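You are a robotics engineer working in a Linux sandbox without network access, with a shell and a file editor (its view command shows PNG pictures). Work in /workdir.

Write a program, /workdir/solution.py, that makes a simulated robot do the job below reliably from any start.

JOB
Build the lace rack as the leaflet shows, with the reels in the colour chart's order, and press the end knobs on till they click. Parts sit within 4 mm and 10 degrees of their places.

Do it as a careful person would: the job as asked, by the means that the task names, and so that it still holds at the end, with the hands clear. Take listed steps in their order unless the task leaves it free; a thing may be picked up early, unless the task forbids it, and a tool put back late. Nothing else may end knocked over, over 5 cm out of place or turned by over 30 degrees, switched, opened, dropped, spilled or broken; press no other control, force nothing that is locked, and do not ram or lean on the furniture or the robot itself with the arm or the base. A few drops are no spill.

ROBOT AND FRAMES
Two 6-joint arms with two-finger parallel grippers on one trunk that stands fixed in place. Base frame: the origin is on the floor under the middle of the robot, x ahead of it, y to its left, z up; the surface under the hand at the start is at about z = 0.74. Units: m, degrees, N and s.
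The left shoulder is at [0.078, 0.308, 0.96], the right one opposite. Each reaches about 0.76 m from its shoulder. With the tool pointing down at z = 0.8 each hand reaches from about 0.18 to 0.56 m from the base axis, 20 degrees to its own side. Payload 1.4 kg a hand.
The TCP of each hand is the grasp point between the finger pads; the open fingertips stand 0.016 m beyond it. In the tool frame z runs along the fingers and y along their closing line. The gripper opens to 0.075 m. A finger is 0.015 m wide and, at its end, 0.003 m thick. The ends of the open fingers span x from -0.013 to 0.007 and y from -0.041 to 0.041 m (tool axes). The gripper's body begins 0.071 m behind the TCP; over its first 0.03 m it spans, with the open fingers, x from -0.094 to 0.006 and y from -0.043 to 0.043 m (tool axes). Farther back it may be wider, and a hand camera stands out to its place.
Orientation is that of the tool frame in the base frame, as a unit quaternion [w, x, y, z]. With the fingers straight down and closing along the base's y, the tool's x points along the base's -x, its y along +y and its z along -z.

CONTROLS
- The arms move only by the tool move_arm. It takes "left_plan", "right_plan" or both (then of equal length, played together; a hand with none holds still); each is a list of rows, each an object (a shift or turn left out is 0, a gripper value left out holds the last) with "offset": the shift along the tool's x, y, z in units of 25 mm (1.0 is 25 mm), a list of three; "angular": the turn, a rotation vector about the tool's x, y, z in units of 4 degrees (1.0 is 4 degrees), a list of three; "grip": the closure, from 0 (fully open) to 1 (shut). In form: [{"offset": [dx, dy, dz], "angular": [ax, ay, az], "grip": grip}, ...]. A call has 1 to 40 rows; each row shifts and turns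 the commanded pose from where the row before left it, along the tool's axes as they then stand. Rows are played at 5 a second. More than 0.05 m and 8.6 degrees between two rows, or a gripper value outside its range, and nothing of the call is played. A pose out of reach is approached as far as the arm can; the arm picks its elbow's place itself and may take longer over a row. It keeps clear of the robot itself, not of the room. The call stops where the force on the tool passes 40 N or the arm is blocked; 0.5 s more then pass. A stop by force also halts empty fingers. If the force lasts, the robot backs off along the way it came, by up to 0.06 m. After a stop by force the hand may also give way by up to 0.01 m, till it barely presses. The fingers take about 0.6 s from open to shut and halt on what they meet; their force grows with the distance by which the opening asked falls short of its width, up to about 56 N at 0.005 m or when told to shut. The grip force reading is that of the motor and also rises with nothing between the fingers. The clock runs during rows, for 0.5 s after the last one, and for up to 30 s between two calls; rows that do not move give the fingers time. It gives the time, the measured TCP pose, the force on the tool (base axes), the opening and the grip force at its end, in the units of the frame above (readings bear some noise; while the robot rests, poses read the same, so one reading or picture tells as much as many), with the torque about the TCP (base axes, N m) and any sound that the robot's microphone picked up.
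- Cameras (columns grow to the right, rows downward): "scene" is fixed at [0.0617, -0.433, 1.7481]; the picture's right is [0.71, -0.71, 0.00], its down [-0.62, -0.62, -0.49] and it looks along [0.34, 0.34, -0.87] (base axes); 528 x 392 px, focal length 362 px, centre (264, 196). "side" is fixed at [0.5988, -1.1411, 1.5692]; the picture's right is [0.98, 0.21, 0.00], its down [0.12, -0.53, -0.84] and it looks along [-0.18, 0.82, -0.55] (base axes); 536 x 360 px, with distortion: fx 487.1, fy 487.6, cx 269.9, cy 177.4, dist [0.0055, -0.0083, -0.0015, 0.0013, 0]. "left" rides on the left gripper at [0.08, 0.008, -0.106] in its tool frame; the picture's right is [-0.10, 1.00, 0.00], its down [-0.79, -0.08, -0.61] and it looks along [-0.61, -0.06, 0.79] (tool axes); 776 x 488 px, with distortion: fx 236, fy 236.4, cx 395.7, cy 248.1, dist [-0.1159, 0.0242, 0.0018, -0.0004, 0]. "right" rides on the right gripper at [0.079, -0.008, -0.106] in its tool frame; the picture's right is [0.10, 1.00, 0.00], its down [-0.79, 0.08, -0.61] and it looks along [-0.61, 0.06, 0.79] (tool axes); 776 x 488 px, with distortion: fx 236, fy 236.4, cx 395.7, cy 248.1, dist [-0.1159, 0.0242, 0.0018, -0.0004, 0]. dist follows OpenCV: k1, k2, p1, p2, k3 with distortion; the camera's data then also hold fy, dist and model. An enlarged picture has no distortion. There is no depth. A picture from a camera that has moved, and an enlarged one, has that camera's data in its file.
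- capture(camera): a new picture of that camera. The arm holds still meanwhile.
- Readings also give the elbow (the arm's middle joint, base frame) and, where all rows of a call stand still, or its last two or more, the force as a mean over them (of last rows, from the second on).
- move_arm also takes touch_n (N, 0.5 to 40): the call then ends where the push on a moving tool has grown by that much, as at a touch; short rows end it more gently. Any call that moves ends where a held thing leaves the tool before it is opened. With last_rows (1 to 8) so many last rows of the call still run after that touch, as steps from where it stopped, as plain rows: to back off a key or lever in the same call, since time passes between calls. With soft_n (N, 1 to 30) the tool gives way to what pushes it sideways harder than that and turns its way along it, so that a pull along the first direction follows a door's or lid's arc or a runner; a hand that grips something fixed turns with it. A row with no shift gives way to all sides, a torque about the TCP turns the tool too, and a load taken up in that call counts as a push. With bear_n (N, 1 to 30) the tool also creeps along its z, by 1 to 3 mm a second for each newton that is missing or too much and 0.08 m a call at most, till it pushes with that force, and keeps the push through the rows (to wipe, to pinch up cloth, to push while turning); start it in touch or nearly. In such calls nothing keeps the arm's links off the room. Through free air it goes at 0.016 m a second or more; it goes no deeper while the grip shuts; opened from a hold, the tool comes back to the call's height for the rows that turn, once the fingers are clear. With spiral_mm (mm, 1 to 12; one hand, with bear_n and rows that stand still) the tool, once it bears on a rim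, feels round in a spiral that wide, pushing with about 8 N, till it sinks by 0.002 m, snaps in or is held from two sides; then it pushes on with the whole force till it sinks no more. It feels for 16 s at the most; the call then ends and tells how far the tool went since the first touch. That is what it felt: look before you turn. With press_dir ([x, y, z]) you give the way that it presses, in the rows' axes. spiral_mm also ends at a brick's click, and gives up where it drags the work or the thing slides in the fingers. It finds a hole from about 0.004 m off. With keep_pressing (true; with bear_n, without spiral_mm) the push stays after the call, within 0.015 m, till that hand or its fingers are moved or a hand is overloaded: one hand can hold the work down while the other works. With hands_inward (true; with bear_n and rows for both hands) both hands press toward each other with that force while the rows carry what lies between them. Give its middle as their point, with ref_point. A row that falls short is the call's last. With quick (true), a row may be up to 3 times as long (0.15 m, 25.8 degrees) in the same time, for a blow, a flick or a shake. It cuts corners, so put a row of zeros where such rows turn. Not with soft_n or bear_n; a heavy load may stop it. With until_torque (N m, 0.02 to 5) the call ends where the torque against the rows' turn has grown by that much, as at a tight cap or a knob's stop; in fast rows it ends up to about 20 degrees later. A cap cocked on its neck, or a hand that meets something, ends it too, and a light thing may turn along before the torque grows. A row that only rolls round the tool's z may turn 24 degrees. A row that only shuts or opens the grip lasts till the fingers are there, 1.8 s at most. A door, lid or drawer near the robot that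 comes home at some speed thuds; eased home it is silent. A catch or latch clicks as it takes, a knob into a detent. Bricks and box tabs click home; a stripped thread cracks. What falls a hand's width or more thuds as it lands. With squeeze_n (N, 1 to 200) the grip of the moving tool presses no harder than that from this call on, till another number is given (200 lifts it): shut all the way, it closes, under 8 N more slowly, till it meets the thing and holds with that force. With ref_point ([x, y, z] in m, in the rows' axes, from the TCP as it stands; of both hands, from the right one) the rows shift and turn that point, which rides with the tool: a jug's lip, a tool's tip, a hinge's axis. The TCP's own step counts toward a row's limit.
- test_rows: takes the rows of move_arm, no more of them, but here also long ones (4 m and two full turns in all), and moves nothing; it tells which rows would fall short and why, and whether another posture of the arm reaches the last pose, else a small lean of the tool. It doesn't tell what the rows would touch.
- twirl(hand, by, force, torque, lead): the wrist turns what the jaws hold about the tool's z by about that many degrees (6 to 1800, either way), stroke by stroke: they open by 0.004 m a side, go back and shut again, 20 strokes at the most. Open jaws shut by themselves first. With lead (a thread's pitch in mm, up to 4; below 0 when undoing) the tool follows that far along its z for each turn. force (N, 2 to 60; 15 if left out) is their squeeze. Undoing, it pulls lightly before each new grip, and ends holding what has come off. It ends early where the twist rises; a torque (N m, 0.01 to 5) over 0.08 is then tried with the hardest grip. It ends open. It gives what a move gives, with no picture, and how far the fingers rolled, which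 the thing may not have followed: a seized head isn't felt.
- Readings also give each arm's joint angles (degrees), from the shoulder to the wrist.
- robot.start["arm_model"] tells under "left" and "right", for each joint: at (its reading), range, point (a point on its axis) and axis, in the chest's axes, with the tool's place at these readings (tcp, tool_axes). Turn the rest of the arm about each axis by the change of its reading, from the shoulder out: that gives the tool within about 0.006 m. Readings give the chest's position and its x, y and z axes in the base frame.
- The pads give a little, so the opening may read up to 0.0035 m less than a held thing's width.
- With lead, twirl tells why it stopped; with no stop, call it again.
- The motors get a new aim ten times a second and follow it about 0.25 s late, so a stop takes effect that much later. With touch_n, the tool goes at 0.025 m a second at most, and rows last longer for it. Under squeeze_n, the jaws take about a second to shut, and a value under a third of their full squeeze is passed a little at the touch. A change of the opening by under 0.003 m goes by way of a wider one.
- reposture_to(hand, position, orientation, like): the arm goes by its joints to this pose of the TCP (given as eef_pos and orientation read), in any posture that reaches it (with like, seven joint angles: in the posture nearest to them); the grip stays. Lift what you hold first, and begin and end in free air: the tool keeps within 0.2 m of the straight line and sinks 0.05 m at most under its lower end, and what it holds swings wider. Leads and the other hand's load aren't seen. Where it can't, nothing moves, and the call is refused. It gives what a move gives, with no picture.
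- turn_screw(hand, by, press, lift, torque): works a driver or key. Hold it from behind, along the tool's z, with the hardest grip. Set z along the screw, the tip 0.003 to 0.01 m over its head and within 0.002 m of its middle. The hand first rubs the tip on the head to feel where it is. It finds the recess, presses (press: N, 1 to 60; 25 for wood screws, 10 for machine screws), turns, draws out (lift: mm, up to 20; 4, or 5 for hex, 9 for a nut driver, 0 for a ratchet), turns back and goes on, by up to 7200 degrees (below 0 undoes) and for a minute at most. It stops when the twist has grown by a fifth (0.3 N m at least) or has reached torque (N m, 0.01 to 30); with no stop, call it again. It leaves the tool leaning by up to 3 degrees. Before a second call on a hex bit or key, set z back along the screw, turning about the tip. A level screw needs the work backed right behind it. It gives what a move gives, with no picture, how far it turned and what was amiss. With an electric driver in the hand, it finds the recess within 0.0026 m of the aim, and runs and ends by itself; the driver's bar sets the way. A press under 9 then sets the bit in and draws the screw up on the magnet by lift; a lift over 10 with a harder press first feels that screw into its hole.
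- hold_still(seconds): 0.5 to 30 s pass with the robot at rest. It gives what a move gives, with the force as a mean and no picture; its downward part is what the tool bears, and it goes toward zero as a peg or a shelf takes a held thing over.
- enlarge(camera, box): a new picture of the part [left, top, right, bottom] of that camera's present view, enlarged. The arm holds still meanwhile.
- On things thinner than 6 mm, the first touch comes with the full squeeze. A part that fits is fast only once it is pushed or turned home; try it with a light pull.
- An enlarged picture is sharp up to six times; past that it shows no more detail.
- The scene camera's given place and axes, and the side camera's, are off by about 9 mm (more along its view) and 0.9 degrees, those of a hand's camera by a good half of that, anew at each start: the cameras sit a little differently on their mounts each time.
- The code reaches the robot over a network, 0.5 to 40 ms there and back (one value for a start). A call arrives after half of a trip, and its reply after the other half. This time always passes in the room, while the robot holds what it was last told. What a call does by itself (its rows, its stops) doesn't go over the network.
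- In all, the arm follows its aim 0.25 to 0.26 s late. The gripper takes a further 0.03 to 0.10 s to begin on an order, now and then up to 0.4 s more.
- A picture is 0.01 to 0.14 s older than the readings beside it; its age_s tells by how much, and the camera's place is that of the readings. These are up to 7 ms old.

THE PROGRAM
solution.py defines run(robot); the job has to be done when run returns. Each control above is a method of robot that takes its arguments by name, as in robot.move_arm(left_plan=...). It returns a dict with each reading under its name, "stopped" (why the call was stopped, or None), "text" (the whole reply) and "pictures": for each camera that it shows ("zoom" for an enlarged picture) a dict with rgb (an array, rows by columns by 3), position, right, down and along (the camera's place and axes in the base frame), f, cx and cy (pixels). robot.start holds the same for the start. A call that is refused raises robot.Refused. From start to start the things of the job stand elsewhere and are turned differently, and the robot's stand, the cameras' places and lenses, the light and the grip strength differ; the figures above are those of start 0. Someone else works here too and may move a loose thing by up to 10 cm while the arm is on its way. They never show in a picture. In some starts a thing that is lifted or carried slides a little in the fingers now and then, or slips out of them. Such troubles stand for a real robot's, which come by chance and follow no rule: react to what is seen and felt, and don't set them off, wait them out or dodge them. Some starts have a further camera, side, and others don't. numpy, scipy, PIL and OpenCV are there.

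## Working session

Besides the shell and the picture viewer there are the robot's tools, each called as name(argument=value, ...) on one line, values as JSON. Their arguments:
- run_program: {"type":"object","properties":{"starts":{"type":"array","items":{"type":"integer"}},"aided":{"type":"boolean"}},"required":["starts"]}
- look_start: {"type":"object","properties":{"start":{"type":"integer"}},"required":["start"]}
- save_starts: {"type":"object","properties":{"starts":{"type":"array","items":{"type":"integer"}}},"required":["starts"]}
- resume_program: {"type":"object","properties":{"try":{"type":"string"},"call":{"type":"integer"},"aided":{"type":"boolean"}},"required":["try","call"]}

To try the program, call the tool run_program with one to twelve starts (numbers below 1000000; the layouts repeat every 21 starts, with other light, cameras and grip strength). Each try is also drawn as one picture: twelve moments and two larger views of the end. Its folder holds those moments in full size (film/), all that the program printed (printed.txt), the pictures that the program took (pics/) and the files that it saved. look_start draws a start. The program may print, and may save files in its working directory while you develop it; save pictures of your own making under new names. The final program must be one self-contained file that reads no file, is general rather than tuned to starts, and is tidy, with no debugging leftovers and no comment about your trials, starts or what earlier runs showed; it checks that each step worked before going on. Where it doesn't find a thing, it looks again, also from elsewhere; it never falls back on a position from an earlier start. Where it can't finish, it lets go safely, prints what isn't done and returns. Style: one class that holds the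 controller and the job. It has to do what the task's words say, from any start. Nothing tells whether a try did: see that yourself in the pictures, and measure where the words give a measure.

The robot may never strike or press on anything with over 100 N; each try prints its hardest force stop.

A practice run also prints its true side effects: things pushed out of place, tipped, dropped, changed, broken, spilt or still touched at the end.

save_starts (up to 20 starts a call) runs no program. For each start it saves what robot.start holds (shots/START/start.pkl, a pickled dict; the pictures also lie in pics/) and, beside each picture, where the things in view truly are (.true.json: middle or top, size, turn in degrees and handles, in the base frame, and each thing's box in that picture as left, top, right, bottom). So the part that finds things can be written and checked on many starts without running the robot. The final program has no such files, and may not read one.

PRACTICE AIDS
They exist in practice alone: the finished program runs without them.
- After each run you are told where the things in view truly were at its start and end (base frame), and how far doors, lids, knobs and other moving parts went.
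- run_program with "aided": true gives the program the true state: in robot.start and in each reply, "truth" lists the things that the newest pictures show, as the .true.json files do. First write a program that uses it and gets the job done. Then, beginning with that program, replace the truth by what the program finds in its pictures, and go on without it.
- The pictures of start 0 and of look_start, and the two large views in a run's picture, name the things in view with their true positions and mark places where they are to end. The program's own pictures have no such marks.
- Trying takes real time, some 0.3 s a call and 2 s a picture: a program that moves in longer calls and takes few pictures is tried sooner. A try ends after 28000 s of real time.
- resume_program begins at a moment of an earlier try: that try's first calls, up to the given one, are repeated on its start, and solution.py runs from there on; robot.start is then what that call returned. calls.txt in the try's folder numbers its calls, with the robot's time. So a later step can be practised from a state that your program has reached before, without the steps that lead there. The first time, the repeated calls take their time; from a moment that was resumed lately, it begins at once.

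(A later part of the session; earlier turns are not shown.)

```bash
cd /workdir/dev; sed -n 1076,1480p ../solution.py
```

```text
            if arm.table is None:
                fingers.append(self.picture(hand, window))
        if arm.table is None:
            fingers[-1].rgb = np.max([view.rgb for view in fingers], 0)
            self.measure(fingers[-1], hand)
            points = lattice(np.arange(250, 560, 10), np.arange(-500, 600, 10), [TABLE / MM])
            seen = np.vstack([self.tints_at(view, points) for view in views])
            arm.table = np.median(seen[seen[:, 2] > np.percentile(seen[:, 2], 60)], 0)
        self.park(hand)
        return views

    def watch(self, hand, point, yaw, tilt, away):
        """Points a hand's camera at a point from this far away, leaning more if the arm is too short."""
        camera = self.arms[hand].mount[:3, 3] + away * spin(Y, -18)[:3, 2]
        tools = [downward(point, yaw, tilt + more) @ pose(-camera) for more in (0, 6, 12, 18)]
        points, solids = self.skin(hand), np.vstack([self.obstacles([self.arms[hand].held]), self.hand_solids(OTHER[hand])])
        self.travel(hand, max(tools, key=lambda tool: min(self.ease(hand, tool, points, solids - [0, 0, 0, 10 * MM]), 1)))

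    def look_round(self, place):
        """Pictures of a place on the table from three sides."""
        hand, views = 'left' if place[1] > 0 else 'right', []
        self.grip(hand, OPEN)
        out = np.array(place[:2]) - (0.06, 0.3 * SIDE[hand])
        tilt = max(np.interp(place[0], (0.2, 0.32), (-25, 5)), np.interp(norm(out), (0.33, 0.45), (-25, 5)))
        for turn in np.interp(norm(out), (0.52, 0.63), (50, 20)) * np.array([-1, 0, 1]):
            self.watch(hand, (place[0], place[1], TABLE), np.arctan2(out[1], out[0]) / DEG + turn, tilt, 0.36)
            views.append(self.picture(hand))
        self.park(hand)
        return views

    def camera_of(self, view):
        return self.tool_at(view.hand, view.joints) @ self.where((view.hand, 'camera'), view.hand)

    def tints_at(self, view, points):
        pixels = np.rint(project(view, apply(inv(self.camera_of(view)), points))).astype(int)
        return tints(view.rgb[pixels[:, 1], pixels[:, 0]][pixels[:, 0] > 0])

    @contextmanager
    def back_at(self, view):
        """Takes the estimate of an arm back to the moment of a picture."""
        arm = self.arms[view.hand]
        joints, width, arm.width = arm.joints, arm.width, view.width
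        self.take_joints(view.hand, view.joints)
        yield
        self.take_joints(view.hand, joints)
        arm.width = width

    def prepare(self, view, blanked):
        """Gives a picture its colours, and blanks the fingers and these parts."""
        view.camera, view.tints = self.camera_of(view), tints(view.rgb) - self.arms[view.hand].table
        fingers = finger_shape(view.width).skin
        fingers = fingers[fingers[:, 0] < 10 * MM]
        bodies = [apply(self.where(view.hand, (view.hand, 'camera')), half) for half in
                  (fingers[fingers[:, 1] > 0], fingers[fingers[:, 1] < 0], fingers[fingers[:, 2] < -0.05])]
        bodies += [apply(inv(view.camera) @ self.where(name), SHAPES[name].edges[:, :3]) for name in blanked]
        free = np.ones(view.rgb.shape[:2], np.uint8)
        for body in bodies:
            pixels = project(view, body)
            if (pixels[:, 0] > 0).sum() > 2:
                cv2.fillConvexPoly(free, cv2.convexHull(pixels[pixels[:, 0] > 0].astype(np.int32)), 0)
        view.free = free > 0

    def try_spot(self, name, frame, first, views, keep=False):
        """How well a part's edges fit two pictures near this pose. Only with keep are the fits taken."""
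        saved = self.state.copy(), self.cover.copy(), dict(self.parent), dict(self.local), set(self.known)
        level, supports = pose(frame[:3, 3]), []
        self.put(name, None, frame, spread((7, 7, 3 if name in REELS + RODS else 0.5), (0.2, 0.2, 5)), level)
        if name in self.fallen:
            self.loosen(name, spread((0, 0, 5), 8), level)
        for view in sorted(views, key=lambda view: (view is not first, norm(view.camera[:3, 3] - frame[:3, 3]))):
            with self.back_at(view):
                fit = self.match(view, name)
                if view is first:
                    self.loosen(name, spread((40, 40, 0), (0, 0, 8)), level)
                if fit and fit.count > len(SHAPES[name].edges) / 8:
                    supports.append(fit.support)
                    if fit.support > 0.45:
                        self.accept(fit)
            if len(supports) == 2:
                break
        fitted = self.where(name)
        if not keep:
            self.state, self.cover, self.parent, self.local, self.known = saved
        return np.mean((supports + [0.45, 0.45])[:2]), fitted

    def head_shows_at_tip(self, name, frame, views):
        """Where the broad brass of a head shows, if at the wrong end of a rod or the rod tray at this pose."""
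        best = 0.42, None
        for x in np.arange(-90, 91, 5):
            for middle in CRADLES.get(name, [0]):
                points = apply(frame, middle + lattice(x + np.arange(-7, 8, 2), np.arange(-12, 13, 2), [0]))
                seen = np.vstack([self.tints_at(view, points) - self.arms[view.hand].table for view in views])
                share = np.sum(seen[:, 1] < (TINTS['brass'][1] + TINTS['oak'][1]) / 2) / max(len(seen), len(points))
                best = max(best, (share, x * MM if x > 20 else None), key=lambda each: each[0])
        return best[1]

    def take_spot(self, name, frame, first, views):
        """Notes that a part lies near this pose, or end for end where the pictures show that."""
        frame = self.try_spot(name, frame, first, views, True)[1]
        head = name in RODS + ['rod tray'] and self.head_shows_at_tip(name, frame, views)
        if head:
            pivot = apply(frame, np.mean(CRADLES.get(name, [0]), 0) + (head - ROD_HALF + HEAD / 2) / 2 * X)
            self.try_spot(name, pose(pivot) @ spin(Z, 180) @ pose(-pivot) @ frame, first, views, True)

    def find(self, names, views, upset=False):
        """Searches pictures for parts of one kind, which may have been upset. Tells whether all were found.

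        Places that look only a little like such a part are kept as hints. A part that has slipped from the fingers
        may lean on something, or be back where it was taken from.
        """
        name, missing, seen, ranked = names[0], list(names), [], []
        enough = 1.85 if name in {*KNOBS, *REELS, *self.fallen} else 1.55
        self.known, self.hints = self.known - set(names), []
        beneath = {'deck', 'base', *CRADLES} if name in {*REELS, *RODS, *self.fallen} else {'deck'}
        for view in views:
            self.prepare(view, self.known - beneath)
            if name in self.fallen:
                seen.append((0.7, self.fallen[name], view))
            for way, rest in enumerate(rests(name)[:None if upset else 1]):
                seen += [(score - 0.2 * way * (name in KNOBS), on_table(spot) @ rest, view)
                         for score, spot in likely_spots(name, rest, view, 2 + 2 * len(names), self.rng) if score > 0.2]
        for score, frame, view in sorted(seen, key=lambda each: -each[0])[:(12 + 12 * (name in self.fallen)) * len(names)]:
            support, fitted = self.try_spot(name, frame, view, views)
            ranked.append((score + 2 * support, fitted, frame, view))
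        for merit, fitted, frame, view in sorted(ranked, key=lambda each: -each[0]):
            points = apply(fitted, SHAPES[name].skin) + 4 * MM * Z
            far = min(norm(fitted[:2, 3] - (0.06, 0.3 * side)) for side in (1, -1)) > 0.64
            if far or np.percentile(distance(points, self.solids(beneath)), 20) < 3 * MM:
                continue
            if missing and merit > enough:
                self.take_spot(missing.pop(0), frame, view, views)
            elif merit > enough - 0.4:
                self.hints.append(fitted[:3, 3])
        return not missing

    def colour_of(self, frame, views):
        """The colour of the lace on a reel at this pose, from the two nearest pictures that show it."""
        seen = []
        for view in sorted(views, key=lambda view: norm(self.camera_of(view)[:3, 3] - frame[:3, 3])):
            eye = apply(inv(frame), self.camera_of(view)[:3, 3])
            lace = hoops((-2.5, 0, 2.5), 27.6, 36)
            points = apply(frame, lace[(unit(eye - lace) * lace * (Y + Z)).sum(1) > 0.4 * 27.6 * MM])
            points = points[points[:, 2] > frame[2, 3] + 10 * MM]
            fingers = moved(finger_shape(view.width).solids, self.tool_at(view.hand, view.joints)) - [0, 0, 0, 4 * MM]
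            points = points[~hidden(points, self.camera_of(view)[:3, 3], fingers)]
            seen.append(self.tints_at(view, points) - self.arms[view.hand].table)
        seen = [some for some in seen if len(some) > 8][:2]
        return np.median(np.vstack(seen), 0) if seen else None

    def unlikeness(self, frame, views):
        """How unlike each of the chart's colours a reel at this pose is; all the same where it does not show."""
        colour = self.colour_of(frame, views)
        if colour is None:
            return np.zeros(len(REELS))
        return norm((colour - [TINTS[reel] for reel in REELS]) * [1, 1, 0.4], axis=1)

    def check_colour(self, view, reel):
        """Makes sure that the reel in a close picture has the colour that is wanted, and else notes which it is."""
        unlike = self.unlikeness(self.where(reel), [view])
        other = REELS[np.argmin(unlike)]
        if unlike[REELS.index(reel)] > unlike.min() + 0.1:
            if self.parent[other] in RODS:
                self.lose(reel)
            places = [(self.parent[each], self.where(each, self.parent[each])) for each in (other, reel)]
            for each, place in zip((reel, other), places):
                self.put(each, *place, spread((2, 1, 1), (0.1, 1, 2)))
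            raise Trouble('the reel that seemed %s is %s' % (reel, other))

    def fill_trays(self, views):
        """Tells the reels in their tray apart, and notes the rods in theirs."""
        unlike = np.array([self.unlikeness(self.where('reel tray') @ pose(cradle), views) for cradle in CRADLES['reel tray']])
        for slot, reel in zip(*linear_sum_assignment(unlike)):
            self.put(REELS[reel], 'reel tray', pose(CRADLES['reel tray'][slot]), spread((2, 1, 1), (0.1, 1, 2)))
        for rod, cradle in zip(RODS, CRADLES['rod tray']):
            self.put(rod, 'rod tray', pose(cradle), spread((2, 1.5, 1), (0.1, 0.5, 1.5)))

    def find_edge(self, views):
        """The x at which the table begins in front of the robot."""
        xs, shares = np.arange(160, 340, 5), []
        for x in xs:
            line = lattice([x], np.arange(-300, 400, 10), [TABLE / MM])
            seen = np.vstack([self.tints_at(view, line) - self.arms[view.hand].table for view in views])
            shares.append(np.mean((norm(seen[:, :2], axis=1) < 0.05) & (np.abs(seen[:, 2]) < 0.35)))
        return xs[np.argmax(np.array(shares) >= 0.85 * max(shares))] * MM

    def survey(self):
        """Finds the large parts, the robot's own deck, the trays and those knobs that can be seen."""
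        for hand in SIDE:
            self.park(hand)
        views = {hand: self.sweep(hand) for hand in SIDE}
        if not self.find(['base'], views['left'][2:]):
            self.search('base')
        for view in views['right'][::-1] + views['left'][:2]:
            with self.back_at(view):
                self.measure(view, 'base', 0.6)
        for view in views['left'][3], views['right'][3], views['left'][2], views['right'][2]:
            with self.back_at(view):
                fit = self.match(view, 'deck')
                if fit and fit.support > 0.5 and fit.surprise < 3:
                    self.accept(fit)
        self.edge = self.find_edge(views['left'] + views['right'])
        for name, hand in (('upright', 'left'), ('reel tray', 'right'), ('rod tray', 'left')):
            if not self.find([name], views[hand]):
                views[hand] = self.search(name)
        self.fill_trays(views['left'] + views['right'])
        self.find(KNOBS, views['left'] + views['right'][2:])
        for knob in KNOBS:
            with suppress(Trouble):
                if knob not in self.known:
                    self.search(knob)

    def search(self, name):
        """Seeks a part round its last place, then over the whole table. Returns the pictures that show it."""
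        self.clear_hands()
        seen = []
        if name in self.parent:
            views = self.look_round(self.where(name)[:3, 3])
            tray = self.parent[name]
            if tray in CRADLES and self.follow_tray(tray, views):
                self.known.add(name)
                return views
            if self.find([name], views, upset=True):
                return views
        for aside in (0, 1):
            for hand in sorted(SIDE, reverse='reel' in name or name in REELS):
                views = self.sweep(hand, aside)
                if self.find([name], views, upset=True):
                    return views
                for hint in self.hints[:6]:
                    if all(norm(hint - place) > 0.04 for place in seen):
                        seen.append(hint)
                        views = self.look_round(hint)
                        if self.find([name], views, upset=True):
                            return views
        raise Trouble('the %s is nowhere to be seen' % name)

    def follow_tray(self, tray, views):
        """Finds a tray again, and tells whether it has been moved with what lies in it."""
        before, known = self.where(tray), set(self.known)
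        self.known -= {name for name in known if self.parent[name] == tray}
        found = self.find([tray], views)
        self.known = known
        if found and tray == 'reel tray' and self.where(tray)[:3, 0] @ before[:3, 0] < 0:
            self.put(tray, None, self.where(tray) @ spin(Z, 180), spread((4, 4, 0.5), (0.2, 0.2, 2)))
        return found and norm(gap(before, self.where(tray)) * [1, 1, 1, 0, 0, 0.1]) > 12 * MM

    def check_lie(self, view, name, others):
        """Makes sure, from a close picture, that a part does not lie in one of these other poses."""
        view.camera = self.camera_of(view)
        tried = [self.try_spot(name, frame, view, [view]) for frame in [self.where(name), *others]]
        support, fitted = max(tried, key=lambda each: each[0])
        if support > max(tried[0][0], 0.52):
            self.put(name, None, fitted, spread((3, 3, 1), (0.2, 0.2, 2)), pose(fitted[:3, 3]))
            raise Trouble('the %s lies otherwise than it seemed' % name)

    # ------------------------------------------------------------ taking and letting go

    def attempt(self, title, step, *arguments):
        """Does a step and tells whether it worked. If not, it prints why."""
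        try:
            step(*arguments)
        except (Trouble, self.robot.Refused) as trouble:
            print('%s: %s' % (title, trouble))
            return False
        return True

    def ease(self, hand, tool, points, solids):
        """How comfortable a tool pose is: below 0 it is out of reach or hits something."""
        joints = self.joints_for(hand, tool)
        reach = free = leeway(joints) / 15
        if reach > -0.6:
            # The robot keeps off its own deck by its readings, not by where the hand truly is.
            as_read = distance(apply(forward(hand, joints)[0], points), SHAPES['deck'].solids).min() - 2 * MM
            free = min(room(hand, tool, points, solids), as_read) / (8 * MM)
        tried = sum(norm(gap(tool, stop) * [1, 1, 1, 0.3, 0.3, 0.3]) < 0.09 for stop in self.arms[hand].blocked)
        return min(reach, free, 1) * (1.2 + 0.15 * min(abs(reach), 2) - 0.4 * tool[2, 2]) - 0.4 * tried

    def best_turn(self, hand, name, frames, hold, width, touching=()):
        """The turn of a part in itself with which a hold is easiest at all these poses, and its ease."""
        points, solids = finger_shape(width).skin, self.obstacles([name, *touching])
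        eases = [min(self.ease(hand, frame @ turn @ hold, points, solids) for frame in frames) for turn in turns(name)]
        return turns(name)[int(np.argmax(eases))], max(eases)

    def best_hold(self, hand, name, options, frame=None):
        """The ease, tool pose and width of the first hold that is easy on a part, or else of the easiest."""
        frame, found = self.where(name) if frame is None else frame, []
        for hold, width in options:
            turn, ease = self.best_turn(hand, name, [frame, above(frame, 65 * MM)], hold, opening(width * MM))
            found.append((ease, turn @ hold, width * MM))
            if ease > 0.9:
                break
        return max(found, key=lambda each: each[0])

    def look_wider(self, hand, name):
        """Looks once more for a part that has not shown at its place, and else counts it as lost."""
        self.allow_shift(name)
        view = self.close_up(hand, [name], 30)
        if not self.measure(view, name, 0.5):
            self.lose(name)
        if name in REELS:
            self.check_colour(view, name)

    def take(self, hand, name, grasp, width):
        """Comes down on a part, looking twice, and shuts the fingers on it."""
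        self.grip(hand, opening(width))
        self.travel(hand, approach(self.where(name), grasp, 65 * MM))
        view = self.close_up(hand, [name])
        if name in RODS and self.head_shows_at_tip(name, self.where(name), [view]):
            self.lose(name)
        if not self.measure(view, name):
            if name in KNOBS + REELS:
                self.check_lie(view, name, [on_table((*self.where(name)[:2, 3], yaw * DEG)) @ rest
                                            for rest in rests(name) for yaw in range(0, 360, 20)])
            self.look_wider(hand, name)
        elif name in REELS:
            self.check_colour(view, name)
        self.line(hand, approach(self.where(name), grasp, 25 * MM))
        if not self.look(hand, [name]):
            self.look_wider(hand, name)
        self.line(hand, self.where(name) @ grasp, 8 * MM)
        self.settle(hand, self.where(name) @ grasp, within=2 * MM)
        if abs(self.grip(hand, 0) - width + MM) > 4.5 * MM:
            self.lose(name)

    def pick(self, hand, name, options=None):
        """Takes a part and lifts it."""
        arm = self.arms[hand]
        if name not in self.known:
            self.search(name)
        ease, grasp, width = self.best_hold(hand, name, options or holds(name))
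        if ease < -0.5:
            self.known.discard(name)
            raise Trouble('the %s hand cannot get at the %s' % (hand, name))
        self.take(hand, name, grasp, width)
        arm.held, arm.origin = name, self.where(name)
        self.attach(name, hand, inv(grasp), np.array([1, 0, 1, 0, 1, 0]))
        self.loosen(name, spread((1, 0.5, 1), (1.5, 2.5, 1.5)), self.where(hand))
        self.line(hand, above(self.where(name), 45 * MM) @ self.where(hand, name), 10 * MM)
        self.check_hold(hand)

    def tool_for(self, hand, parent, local):
        """The tool pose that puts the held part at a pose in a parent's axes."""
        return self.where(parent) @ local @ self.where(hand, self.arms[hand].held)

    def turn_for(self, hand, parent, places, touching=()):
        """The turn of the held part in itself that is easiest for the arm at these places, and its ease."""
        arm = self.arms[hand]
        frames = [self.where(parent) @ place for place in places]
        return self.best_turn(hand, arm.held, frames, self.where(hand, arm.held), arm.width, touching)

    def let_go(self, hand, parent, doubt, more=20 * MM):
        """Opens the fingers by so much, and leaves the held part to a parent."""
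        arm = self.arms[hand]
        name, arm.held, arm.way_out = arm.held, None, None
        self.attach(name, parent)
        self.loosen(name, doubt)
        self.grip(hand, arm.width + more)

    def withdraw(self, hand, far=45 * MM):
        """Draws an empty hand back along its fingers."""
        if hand == 'left':
            self.steadied = None
        if self.arms[hand].shut:
            self.grip(hand, self.arms[hand].width + 20 * MM)
        self.line(hand, self.where(hand) @ pose(-far * Z))

    def set_down(self, hand, frame):
        """Puts what a hand holds down at this pose."""
        name = self.arms[hand].held
        turn = self.turn_for(hand, None, [frame, above(frame, 45 * MM)])[0]
        self.travel(hand, self.tool_for(hand, None, above(frame, 45 * MM) @ turn))
        self.look(hand, ['base', name])
        self.lead_to(hand, None, pose(-2 * MM * Z) @ frame @ turn, push=0)
        self.line(hand, self.where(hand), push=0)
        self.let_go(hand, None, spread(1, 1))
        self.put(name, None, frame, spread((3, 3, 0.5), (0.2, 0.2, 2)), pose(frame[:3, 3]))
        self.line(hand, above(frame, 50 * MM) @ self.where(hand, name))
        if not self.look(hand, [name]):
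            self.lose(name)

    def clear_hand(self, hand):
        """Takes a hand out of the work, and puts back what it holds."""
        arm = self.arms[hand]
        if arm.held and arm.width < 2 * MM:
            self.fallen[arm.held] = arm.origin
            self.known.discard(arm.held)
            self.let_go(hand, None, spread(0, 0))
        if arm.held:
            if arm.way_out is not None:
                self.line(hand, arm.way_out, 8 * MM, 0)
            self.set_down(hand, arm.origin)
        elif self.where(hand)[2, 3] < TABLE + 0.19:
            self.withdraw(hand)

    def clear_hands(self):
        """Clears both hands, and parks those that are empty."""
        for hand in ('right', 'left'):
            self.attempt('clearing the %s hand' % hand, self.clear_hand, hand)
            if not self.arms[hand].held:
                self.attempt('parking the %s hand' % hand, self.park, hand)

    def confirm(self, name, names):
        """Looks at a part on the rack, from other sides if need be. Where it does not show, it counts as lost."""
        for side in (None, (30, 15), (70, 25), (-5, 25)):
            if side:
```

```bash
cd /workdir/dev; sed -n '1481,$p' ../solution.py
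```

```text
                self.watch('right', self.where(name)[:3, 3], *side, 0.26)
            if name in self.look('right', names):
                return
        self.lose(name)

    def miss(self, name, parent, local, point=(0, 0, 0)):
        """How far a point of a part is from where the pose local would put it, in the parent's axes."""
        return apply(self.where(name, parent), np.array(point)) - apply(local, np.array(point))

    def lead_to(self, hand, parent, local, pace=8 * MM, push=None):
        """Moves the held part straight to a pose in a parent's axes."""
        tool = self.tool_for(hand, parent, local)
        if leeway(self.joints_for(hand, tool)) < -4:
            raise Trouble('the %s hand cannot bring the %s to its place' % (hand, self.arms[hand].held))
        self.line(hand, tool, pace, push)

    def bring(self, hand, parent, local):
        """Carries the held part to a pose before its place, which is also its way out of there."""
        self.travel(hand, self.tool_for(hand, parent, local))
        self.arms[hand].way_out = self.where(hand)

    def line_up(self, hand, parent, local, point, across, within):
        """Corrects until the held part's leading point is in line."""
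        for _ in range(4):
            self.lead_to(hand, parent, local)
            miss = self.miss(self.arms[hand].held, parent, local, point)
            if norm(miss * across) < within:
                break

    def circle(self, hand, parent, local, radii):
        """Leads the held part once round a pose for each radius in mm, across the parent's x axis."""
        tools = [self.tool_for(hand, parent, pose(radius * MM * np.array([0, np.cos(angle), np.sin(angle)])) @ local)
                 for radius in radii for angle in np.arange(10) * np.pi / 5]
        self.play(hand, [self.joints_for(hand, tool) for tool in tools], 0)

    def feel_in(self, hand, parent, at, depth, point=(0, 0, 0)):
        """Pushes the held part lightly to a depth in mm, and tells whether it gets there.

        Where it meets a rim instead, it feels round on that in ever wider circles.
        """
        name, found, short = self.arms[hand].held, np.zeros(3), 0
        for radius in (0, 3, 4.5, 6, 7.5, 9):
            if radius:
                self.circle(hand, parent, at(depth - short + 6), [radius])
                found = self.miss(name, parent, at(0), point) * (Y + Z)
            self.lead_to(hand, parent, pose(found) @ at(depth), 4 * MM, 0)
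            short = abs(self.miss(name, parent, at(depth), point)[0]) / MM
            if short < 5:
                self.local[name] = self.local[name] @ pose(-found @ at(0)[:3, :3])
                return True
        return False

    # ------------------------------------------------------------ making room

    def move_knob(self, name, wish, way=None):
        """Stands a knob near a wished place: clear of the base's way, or else where it can be taken for pressing."""
        hand = max(SIDE, key=lambda hand: self.best_hold(hand, name, holds(name))[0])
        self.park(OTHER[hand])
        self.pick(hand, name)
        places = lattice(np.arange(max(self.edge / MM + 25, 260), 540, 15), np.arange(-300, 560, 15), [TABLE / MM])
        best = 0, None
        if way is not None:
            places = places[[room_round_base(way, place[None]).min() > 40 * MM for place in places]]
        with self.foreseeing(way):
            places = places[distance(places + 3 * MM * Z, self.solids([name])) > 30 * MM]
            for place in places[np.argsort(norm(places[:, :2] - wish, axis=1))[:60]]:
                frame = pose(place) @ rests(name)[0]
                ease = self.turn_for(hand, None, [frame, pose(45 * MM * Z) @ frame])[1]
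                if way is None and ease > best[0]:
                    ease = min(ease, self.best_hold('right', name, PRESSING_HOLDS, frame)[0])
                best = max(best, (ease, frame), key=lambda each: each[0])
                if ease > 0.9:
                    break
        if best[1] is None:
            raise Trouble('there is no room for the %s' % name)
        self.set_down(hand, best[1])
        self.park(hand)

    def is_in_the_way(self, knob, way):
        """Whether the base would hit a knob, or else the finished rack would keep the hands from it."""
        def ease():
            return max(self.best_hold(hand, knob, holds(knob))[0] for hand in SIDE)

        if knob not in self.known or len(way) > 1:
            return room_round_base(way, self.outline([knob])).min() < 12 * MM
        with self.foreseeing(way):
            later = ease()
        return later < 0.5 and ease() > later + 0.2

    def drag_base(self, way):
        """Slides the base along a way as far as one grip on its wall allows, bearing a part of its weight."""
        def span(option):
            free = np.array([leeway(self.joints_for(option[0], on_table(spot) @ option[1])) for spot in way] + [0])
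            count = int(np.argmax(free < 8))
            return count + free[:count].min(initial=20) / 21

        def left_to(spot):
            move = spot - spot_of(self.where('base'))
            return np.r_[move[:2], ((move[2] + np.pi) % (2 * np.pi) - np.pi) * radius]

        hand, hold, width = max(((hand, *hold) for hold in holds('base') for hand in SIDE), key=span)
        count, radius, drag = int(span((hand, hold))), 0.11, 6
        if count < 2:
            raise Trouble('the base is out of reach')
        self.park(OTHER[hand])
        self.take(hand, 'base', hold, width * MM)
        self.attach('base', hand, inv(hold), np.array([1, 0, 1, 0, 1, 0]))
        try:
            for spot in [*way[2:count - 1:2], way[count - 1], way[count - 1]]:
                move = left_to(spot)
                if norm(move) < 6 * MM:
                    continue
                force = drag * unit(move) * [1, 1, 0] + 13 * Z
                lever = apply(self.where('base'), -10 * MM * X) - self.where(hand)[:3, 3]
                push = np.r_[force, np.cross(lever, force) + drag * unit(move)[2] * radius * Z]
                self.line(hand, on_table(spot) @ self.where(hand, 'base'), 6 * MM, push)
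                drag = np.clip(drag + 120 * left_to(spot) @ unit(move), 1, 15)
                if self.arms[hand].width > (width + 4) * MM or self.where('base')[2, 3] > TABLE + 11 * MM:
                    break
            self.line(hand, on_table(spot_of(self.where('base'))) @ self.where(hand, 'base'), 3 * MM, 0)
        finally:
            self.put('base', None, on_table(spot_of(self.where('base'))), spread((8, 8, 0.5), (0.2, 0.2, 4)))
        self.withdraw(hand, 90 * MM)
        self.check_base(hand)

    def check_base(self, hand):
        self.watch(hand, self.where('base')[:3, 3], -30 * SIDE[hand], 15, 0.36)
        if not self.look(hand, ['base']):
            self.lose('base')

    # ------------------------------------------------------------ the steps

    def place_base(self):
        """Brings the base to where both hands can work on it."""
        for _ in range(15):
            if 'base' not in self.known:
                self.search('base')
            way = plan_slide(spot_of(self.where('base')), self.outline(['upright', *CRADLES, *RODS, *REELS]),
                             self.outline(KNOBS), self.edge)
            blocking = next((knob for knob in KNOBS if self.is_in_the_way(knob, way)), None)
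            if blocking:
                self.move_knob(blocking, self.where(blocking)[:2, 3], way)
            elif len(way) > 1:
                self.drag_base(way)
            else:
                return
        raise Trouble('the base does not get to its place')

    def seat_upright(self):
        """Sets the low end's corner into the slot, draws it against the slot's end and lowers the rest."""
        def at(along, height, lean):
            return pose((SLOT, along * MM, WALL + height * MM)) @ spin(X, lean)

        home, both = pose((SLOT, 0, PLATE)), ['base', 'upright']
        self.place_base()
        self.park('right')
        self.pick('left', 'upright')
        self.watch('right', apply(self.where('base'), home[:3, 3] + 20 * MM * Z), 70, 45, 0.36)
        if not self.look('right', ['base']):
            self.lose('base')
        self.bring('left', 'base', at(5, 30, 3))
        for _ in range(4):
            self.check_hold('left')
            for height in (16, 9.5):
                for hand in ('right', 'left'):
                    self.look(hand, both)
                self.line_up('left', 'base', at(5, height, 3), -0.1125 * Y, X, 0.8 * MM if height < 10 else 4 * MM)
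            for step in (at(5, -2, 3), at(-6, -2, 3), at(-6, -9, -0.5), at(-2, -24, 0)):
                self.lead_to('left', 'base', step, 5 * MM, 0)
            self.loosen('upright', spread(2, 3), self.where('left'))
            if self.look('right', both) == both and self.miss('upright', 'base', home)[2] < 5 * MM:
                break
            self.lead_to('left', 'base', at(5, 22, 3))
        else:
            raise Trouble('the upright does not go into the slot')
        self.lead_to('left', 'base', home, push=-15 * Z)
        self.line('left', self.where('left'), push=0)
        self.let_go('left', 'base', spread(1, 1))
        self.put('upright', 'base', home, spread(0.4, 0.3))
        self.line('left', pose(80 * MM * Z) @ self.where('left'))
        self.confirm('upright', both)

    def rock_upright(self):
        """Notes that the upright may lean otherwise in its slot than before."""
        self.loosen('upright', spread((0.3, 0.2, 0.1), (0.1, 1, 0.1)))

    def hang_rod(self, level, depth, sag=0):
        """Notes that a rod lies this deep in its hole, where it has some play."""
        hole = pose(HOLES[level])
        self.put(RODS[level], 'upright', hole @ spin(Y, sag) @ pose((depth - BOARD_HALF - ROD_HALF) * X),
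                 spread((2.5, 0.3, 0.4), (0.1, 1.5, 1.5)), self.where('upright') @ hole)

    def hang_reels(self, level, count, short):
        """Notes that so many reels hang on a rod, the last one so many mm short of its place."""
        for i, reel in enumerate(CHART[level][:count]):
            depth = 85 - 18 * i - short * (i == count - 1)
            self.put(reel, RODS[level], pose((ROD_HALF + REEL_HALF - depth * MM, 0, -1.2 * MM)), spread((3, 0.7, 0.7), 3))

    def take_head(self, rod, tilt):
        """Grips the head of a rod in the upright from behind, with the fingers clear of the board."""
        corner = 6 * np.cos(tilt * DEG) + 16 * np.sin(tilt * DEG)
        hold = downward(np.array([-51.5 - corner, 0, 4]) * MM, 180, -tilt)
        self.grip('left', 40 * MM)
        turn = self.best_turn('left', rod, [self.where(rod)], hold, 40 * MM, ['upright'])[0]
        grasp, near = turn @ hold, self.where(rod) @ turn @ pose((-12 * MM, 0, 12 * MM)) @ hold
        if norm(gap(self.where('left'), near)[:3]) > 0.1 or abs(self.where('left', rod)[1, 3]) > 20 * MM:
            self.travel('left', self.where(rod) @ pose((-35 * MM, 0, 35 * MM)) @ grasp)
        self.line('left', near)
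        self.rock_upright()
        seen = rod in self.look('left', ['upright', rod])
        if not seen:
            cover = self.cover.copy()
            self.loosen(rod, 15 * MM * np.eye(6)[0])
            seen = self.measure(self.close_up('left', [rod], 30), rod, 0.55)
            if not seen:
                self.cover = cover
        self.line('left', self.where(rod) @ grasp, 8 * MM)
        self.settle('left', self.where(rod) @ grasp)
        if abs(self.grip('left', 0) - 19 * MM) > 4 * MM:
            if not seen and self.where(rod, 'upright')[0, 3] < 0:
                self.lose(rod)
            raise Trouble('the fingers missed the head of the %s' % rod)

    def steady(self, rod):
        """Has the left hand hold a rod by its head, so that it is not pushed out."""
        if self.steadied != rod:
            if self.steadied:
                self.withdraw('left')
            self.take_head(rod, 55)
            self.steadied = rod

    def start_rod(self, level):
        """Takes a rod by its shaft and starts it in its hole."""
        def at(depth):
            return pose(HOLES[level] + (depth * MM - BOARD_HALF - ROD_HALF) * X) @ turn

        rod, tip, turn = RODS[level], ROD_HALF * X, np.eye(4)
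        self.pick('left', rod)
        turn = self.turn_for('left', 'upright', [at(-40), at(38)])[0]
        self.watch('right', apply(self.where('upright'), HOLES[level] - 0.04 * X), 50, 30, 0.36)
        self.bring('left', 'upright', at(-60))
        for _ in range(4):
            self.check_hold('left')
            self.look('left', ['upright', 'base'])
            self.look('right', ['upright', 'base'])
            self.look('right', [rod])
            self.lead_to('left', 'upright', at(-12))
            self.look('left', ['upright', 'base'])
            self.line_up('left', 'upright', at(-4), tip, Y + Z, 1.2 * MM)
            if all(self.feel_in('left', 'upright', at, depth, tip) for depth in (20, 38)):
                break
            self.lead_to('left', 'upright', at(-12), push=0)
            self.lead_to('left', 'upright', at(-60))
            self.loosen(rod, spread((1.5, 0.5, 2), (0, 2, 0.5)), self.where('left'))
            self.rock_upright()
        else:
            raise Trouble('the %s does not go into its hole' % rod)
        depth = self.miss(rod, 'upright', at(0))[0]
        self.let_go('left', 'upright', spread(1, 1), 34 * MM)
        self.hang_rod(level, depth, -3)

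    def push_home(self, level, ways):
        """Pushes a rod, held by its head, through these depths in mm and home, lets go and looks."""
        def at(depth):
            return pose(HOLES[level] + (depth * MM - BOARD_HALF - ROD_HALF) * X)

        rod = RODS[level]
        hold = self.where('left', rod)
        try:
            for depth, push in [(depth, 0) for depth in ways] + [(115, 1), (114, 2.5), (114, 0)]:
                self.line('left', self.where('upright') @ at(depth) @ hold, 8 * MM, push * self.where('upright')[:3, 0])
        finally:
            self.hang_rod(level, min((self.where('left', 'upright') @ inv(hold))[0, 3] - at(0)[0, 3], 114 * MM))
        self.withdraw('left')
        self.rock_upright()
        self.look('left', ['upright', rod])
        if self.miss(rod, 'upright', at(114))[0] < -3.2 * MM:
            raise Trouble('the %s is not home' % rod)

    def fit_rod(self, level):
        """Starts a rod in its hole, takes it again by its head and pushes it home."""
        rod = RODS[level]
        if self.parent[rod] != 'upright' or rod not in self.known:
            self.start_rod(level)
        self.take_head(rod, 35)
        self.push_home(level, [(self.where(rod, 'upright')[0, 3] + BOARD_HALF + ROD_HALF) / MM + 2, 110])

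    def thread_reel(self, level, count):
        """Threads a reel on a rod, as far as the fingers allow; they push the reel before it home."""
        def at(depth):
            return pose((ROD_HALF + REEL_HALF - depth * MM) * X) @ turn

        rod, name, turn, depth = RODS[level], CHART[level][count], np.eye(4), 85 - 18 * count - 8
        self.pick('right', name)
        turn = self.turn_for('right', rod, [at(-25), at(depth)], ['upright', rod, *CHART[level]])[0]
        self.bring('right', rod, at(-25))
        self.steady(rod)
        for _ in range(3):
            self.check_hold('right')
            self.rock_upright()
            self.loosen(rod, spread((1, 0, 0), (0, 1, 0.7)), self.where('upright') @ pose(HOLES[level]))
            self.look('right', ['upright', rod])
            self.lead_to('right', rod, at(-12))
            for hand in SIDE:
                self.look(hand, [rod, name])
            self.line_up('right', rod, at(-4), (0, 0, 0), Y + Z, 1.2 * MM)
            if self.feel_in('right', rod, at, 22):
                break
            self.lead_to('right', rod, at(-25), push=0)
        else:
            raise Trouble('the %s reel does not go on its rod' % name)
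        self.lead_to('right', rod, at(depth), 8 * MM, 0)
        self.let_go('right', rod, spread(2, 3), 7.5 * MM)
        self.withdraw('right', 35 * MM)
        self.hang_reels(level, count + 1, 8)
        self.rock_upright()
        self.confirm(name, ['upright', *CHART[level][count::-1], rod])

    def press_knob(self, level):
        """Starts a knob on a rod and presses it on till it snaps, against the other hand on the rod's head."""
        def at(depth, up=0):
            return pose((ROD_HALF + KNOB_HALF - depth * MM, 0, up * MM)) @ spin(Z, 180) @ turn

        def squeeze(force, rows):
            self.send(**{hand: self.rows_along(hand, [joints[hand]] * rows, force * SIDE[hand] * along) for hand in SIDE})

        rod, name, last, turn = RODS[level], KNOBS[level], CHART[level][-1], np.eye(4)
        if self.steadied:
            self.withdraw('left')
        self.park('left')
        if name not in self.known:
            self.search(name)
        if self.best_hold('right', name, PRESSING_HOLDS)[0] < 0.6:
            self.move_knob(name, apply(self.where('base'), np.array([0.135, -0.08, 0]))[:2])
        self.pick('right', name, PRESSING_HOLDS)
        turn = self.turn_for('right', rod, [at(-45, 26), at(-30), at(13)], [rod, last])[0]
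        self.bring('right', rod, at(-45, 26))
        self.steady(rod)
        self.arms['right'].way_out = self.tool_for('right', rod, at(-35))
        for attempt in range(4):
            self.lead_to('right', rod, at(-20, 26))
            self.check_hold('right')
            self.rock_upright()
            self.loosen(rod, spread((1, 0, 0), (0, 1, 0.7)), self.where('upright') @ pose(HOLES[level]))
            self.look('left', ['upright', rod, name, last])
            self.look('right', ['upright', 'base', last, rod])
            self.look('right', [last, rod, name], apply(self.where(rod), hoops([65], 38)))
            self.lead_to('right', rod, at(-10))
            self.look('right', ['upright', name, last])
            self.line_up('right', rod, at(-4), KNOB_HALF * X, Y + Z, 1 * MM)
            self.heard = ''
            if attempt:
                self.lead_to('right', rod, at(9), 4 * MM, 0)
                self.circle('right', rod, at(9), (2, 3.5, 5, 6.5))
            self.lead_to('right', rod, at(13), 4 * MM, 0)
            joints = {'left': self.arms['left'].joints, 'right': self.joints_for('right', self.tool_for('right', rod, at(13)))}
            along = self.where(rod)[:3, 0]
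            for force in (3, 6, 9, 13)[:attempt + 3]:
                if 'snap' not in self.heard and 'click' not in self.heard:
                    squeeze(force, 4)
            squeeze(0, 8)
            if 'snap' in self.heard or 'click' in self.heard:
                break
            self.lead_to('right', rod, at(-20), 5 * MM, 0)
        else:
            raise Trouble('the %s does not snap on' % name)
        self.let_go('right', rod, spread(2, 2))
        self.put(name, rod, at(10), spread((2, 0.5, 0.5), 1))
        self.hang_reels(level, 4, 0)
        self.withdraw('right', 40 * MM)

    def finish_rod(self, level):
        """Pushes a rod home again, since its knob has pressed it back, and looks at the knob."""
        self.steady(RODS[level])
        self.push_home(level, [])
        self.watch('right', apply(self.where(RODS[level]), ROD_HALF * X), 30, 15, 0.2)
        self.confirm(KNOBS[level], ['upright', KNOBS[level], CHART[level][-1]])

    def straighten(self):
        """Rocks the upright back with a fingertip on its top, so that its foot slides to the slot's front wall.

        With its foot there it stands straight under the weight of the reels.
        """
        def on_top(lean):
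            return self.where('base') @ pose((SLOT, 0, PLATE + 10 * MM)) @ spin(Y, lean) @ pose(-10 * MM * Z) @ touch

        self.park('right')
        self.grip('left', 0)
        touches = [downward((8 * MM, 75 * MM, 168 * MM), yaw, tilt) @ pose((-3 * MM, 0, -16 * MM))
                   for yaw in (0, 30, 60, 90) for tilt in (10, 25, 40)]
        touch = max(touches, key=lambda each: self.ease('left', self.where('upright') @ each, self.skin('left'),
                                                        self.obstacles(['upright', *CHART[2]])))
        for attempt in range(4):
            self.watch('left', apply(self.where('upright'), 60 * MM * Z), -30, 20, 0.36)
            self.rock_upright()
            if len(self.look('left', ['base', 'upright'])) < 2:
                raise Trouble('the rack does not show')
            lean = gap(pose((SLOT, 0, PLATE)), self.where('upright', 'base'))[4] / DEG
            if lean < 1.2 + 0.2 * attempt or attempt == 3:
                return
            self.travel('left', pose(30 * MM * Z) @ on_top(lean))
            self.look('left', ['upright'])
            back, force = -self.where('base')[:3, 0], 11 + 2 * attempt
            for to, push in ((lean, 0), (lean, -force * Z), (-3, force * (0.6 * back - Z))):
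                self.line('left', on_top(to), 3 * MM, push)
            self.line('left', pose(-5 * MM * back) @ self.where('left'), 2 * MM, -force * Z)
            self.line('left', self.where('left'), push=0)
            self.line('left', pose(40 * MM * Z) @ self.where('left'))
            self.put('upright', 'base', pose((SLOT, 0, PLATE)), spread(0.5, (0.2, 1, 0.3)))

    def build(self):
        """Does the leaflet's steps in their order, and tries each again where it fails."""
        steps = [('finding the parts', self.survey), ('the upright', self.seat_upright)]
        steps += [('the ' + rod, self.fit_rod, level) for level, rod in enumerate(RODS)]
        steps += [('the %s reel' % reel, self.thread_reel, *divmod(i, 4)) for i, reel in enumerate(REELS)]
        for level, knob in enumerate(KNOBS):
            steps += [('the ' + knob, self.press_knob, level), ('checking the ' + knob, self.finish_rod, level)]
        steps += [('setting the upright straight', self.straighten)]
        failures = 0
        while steps and failures < 8:
            if self.attempt(*steps[0]):
                steps, failures = steps[1:], 0
            else:
                failures += 1
                self.clear_hands()
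        self.clear_hands()
        print('Not done: ' + ', '.join(step[0] for step in steps) if steps else 'The lace rack is built.')


def run(robot):
    LaceRack(robot).build()
```

```bash
cd /workdir/dev; cat ed.py; for f in src/*.py; do echo "== $f"; head -3 $f | cat -A | cut -c1-80; tail -3 $f | cat -A | cut -c1-80; done; awk 'length>120{print FILENAME":"FNR": "length": "$0}' ../solution.py; python3 -m pyflakes ../solution.py 2>&1 | head
```

```text
import sys
def sub(f,a,b,n=1):
    p='/workdir/dev/src/'+{'g':'10_geom','b':'20_belief','m':'30_motion','f':'40_find','j':'50_job'}[f]+'.py'; t=open(p).read()
    assert t.count(a)==n,(f,t.count(a),a); open(p,'w').write(t.replace(a,b))
def between(f,a,z,b):
    p='/workdir/dev/src/'+{'g':'10_geom','b':'20_belief','m':'30_motion','f':'40_find','j':'50_job'}[f]+'.py'; t=open(p).read()
    assert t.count(a)==1,(f,t.count(a),a); i=t.index(a); k=t.index(z,i+1); open(p,'w').write(t[:i]+b+t[k:])
== src/10_geom.py
"""Builds the lace rack with two soft arms and their hand cameras.$
$
One Kalman filter holds the errors of the arms and cameras and the pose of every
    while way[-1] != first:$
        way.append(before[way[-1]])$
    return np.vstack([start, spots[way[-2::-1]] if len(way) > 1 else spots[:0]])
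== src/20_belief.py
class LaceRack:$
    """The controller and the job."""$
$
        """Takes a picture, enlarged on the points or else on the parts, and ret
        view = self.close_up(hand, names) if points is None else self.picture(ha
        return [name for name in names if self.measure(view, name)]$
== src/30_motion.py
    # ------------------------------------------------------------ moving$
$
    def send(self, **plans):$
        if np.abs(self.arms[hand].joints - rest).max() > 5 * DEG:$
            self.travel(hand, rest)$
$
== src/40_find.py
$
    # ------------------------------------------------------------ finding$
$
        if support > max(tried[0][0], 0.52):$
            self.put(name, None, fitted, spread((3, 3, 1), (0.2, 0.2, 2)), pose(
            raise Trouble('the %s lies otherwise than it seemed' % name)$
== src/50_job.py
$
    # ------------------------------------------------------------ taking and le
$
$
def run(robot):$
    LaceRack(robot).build()$
../solution.py:329: 122:     return shape(edges, [box((-200, 161), (-460, 460), (792, 858))], lattice([161], np.arange(-400, 401, 50), (792, 858)))
../solution.py:364: 123:           'reel tray': tray_shape(116, 136.5, [box((-106, 106), (-116, 116), (0, 13))], CRADLES['reel tray'], reel_shape(),
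../solution.py:476: 121:         trials *= np.minimum(1, rng.uniform(0.2, 0.9, (500, 1)) * reach / np.abs(trials @ rates.T).max(1, keepdims=True))
../solution.py:560: 125:         return [pose(height * MM * Z) @ spin(Y, angle) for height, angle in ((34, 0), (9, 90), (22, 90), (20, 63), (30, 35))]
../solution.py:635: 124:     rooms = [np.concatenate([room_round_base(some, points) for some in np.split(spots, 40)]) for points in (fixed, movable)]
../solution.py:726: 124:         flange = pose(-self.error(hand, 'stand')) @ tool @ inv(nudge(self.error(hand, 'tool') + self.error(hand, 'wobble')))
../solution.py:951: 121:                                             orientation=reply[hand + '_orientation'], like=reply[hand + '_joint angles'])
../solution.py:1091: 124:         points, solids = self.skin(hand), np.vstack([self.obstacles([self.arms[hand].held]), self.hand_solids(OTHER[hand])])
../solution.py:1092: 122:         self.travel(hand, max(tools, key=lambda tool: min(self.ease(hand, tool, points, solids - [0, 0, 0, 10 * MM]), 1)))
../solution.py:1197: 123:         for score, frame, view in sorted(seen, key=lambda each: -each[0])[:(12 + 12 * (name in self.fallen)) * len(names)]:
../solution.py:1246: 126:         unlike = np.array([self.unlikeness(self.where('reel tray') @ pose(cradle), views) for cradle in CRADLES['reel tray']])
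../solution.py:1677: 122:             self.put(reel, RODS[level], pose((ROD_HALF + REEL_HALF - depth * MM, 0, -1.2 * MM)), spread((3, 0.7, 0.7), 3))
../solution.py:1805: 122:             self.send(**{hand: self.rows_along(hand, [joints[hand]] * rows, force * SIDE[hand] * along) for hand in SIDE})
../solution.py:1836: 127:             joints = {'left': self.arms['left'].joints, 'right': self.joints_for('right', self.tool_for('right', rod, at(13)))}
python3.13: No module named pyflakes
```

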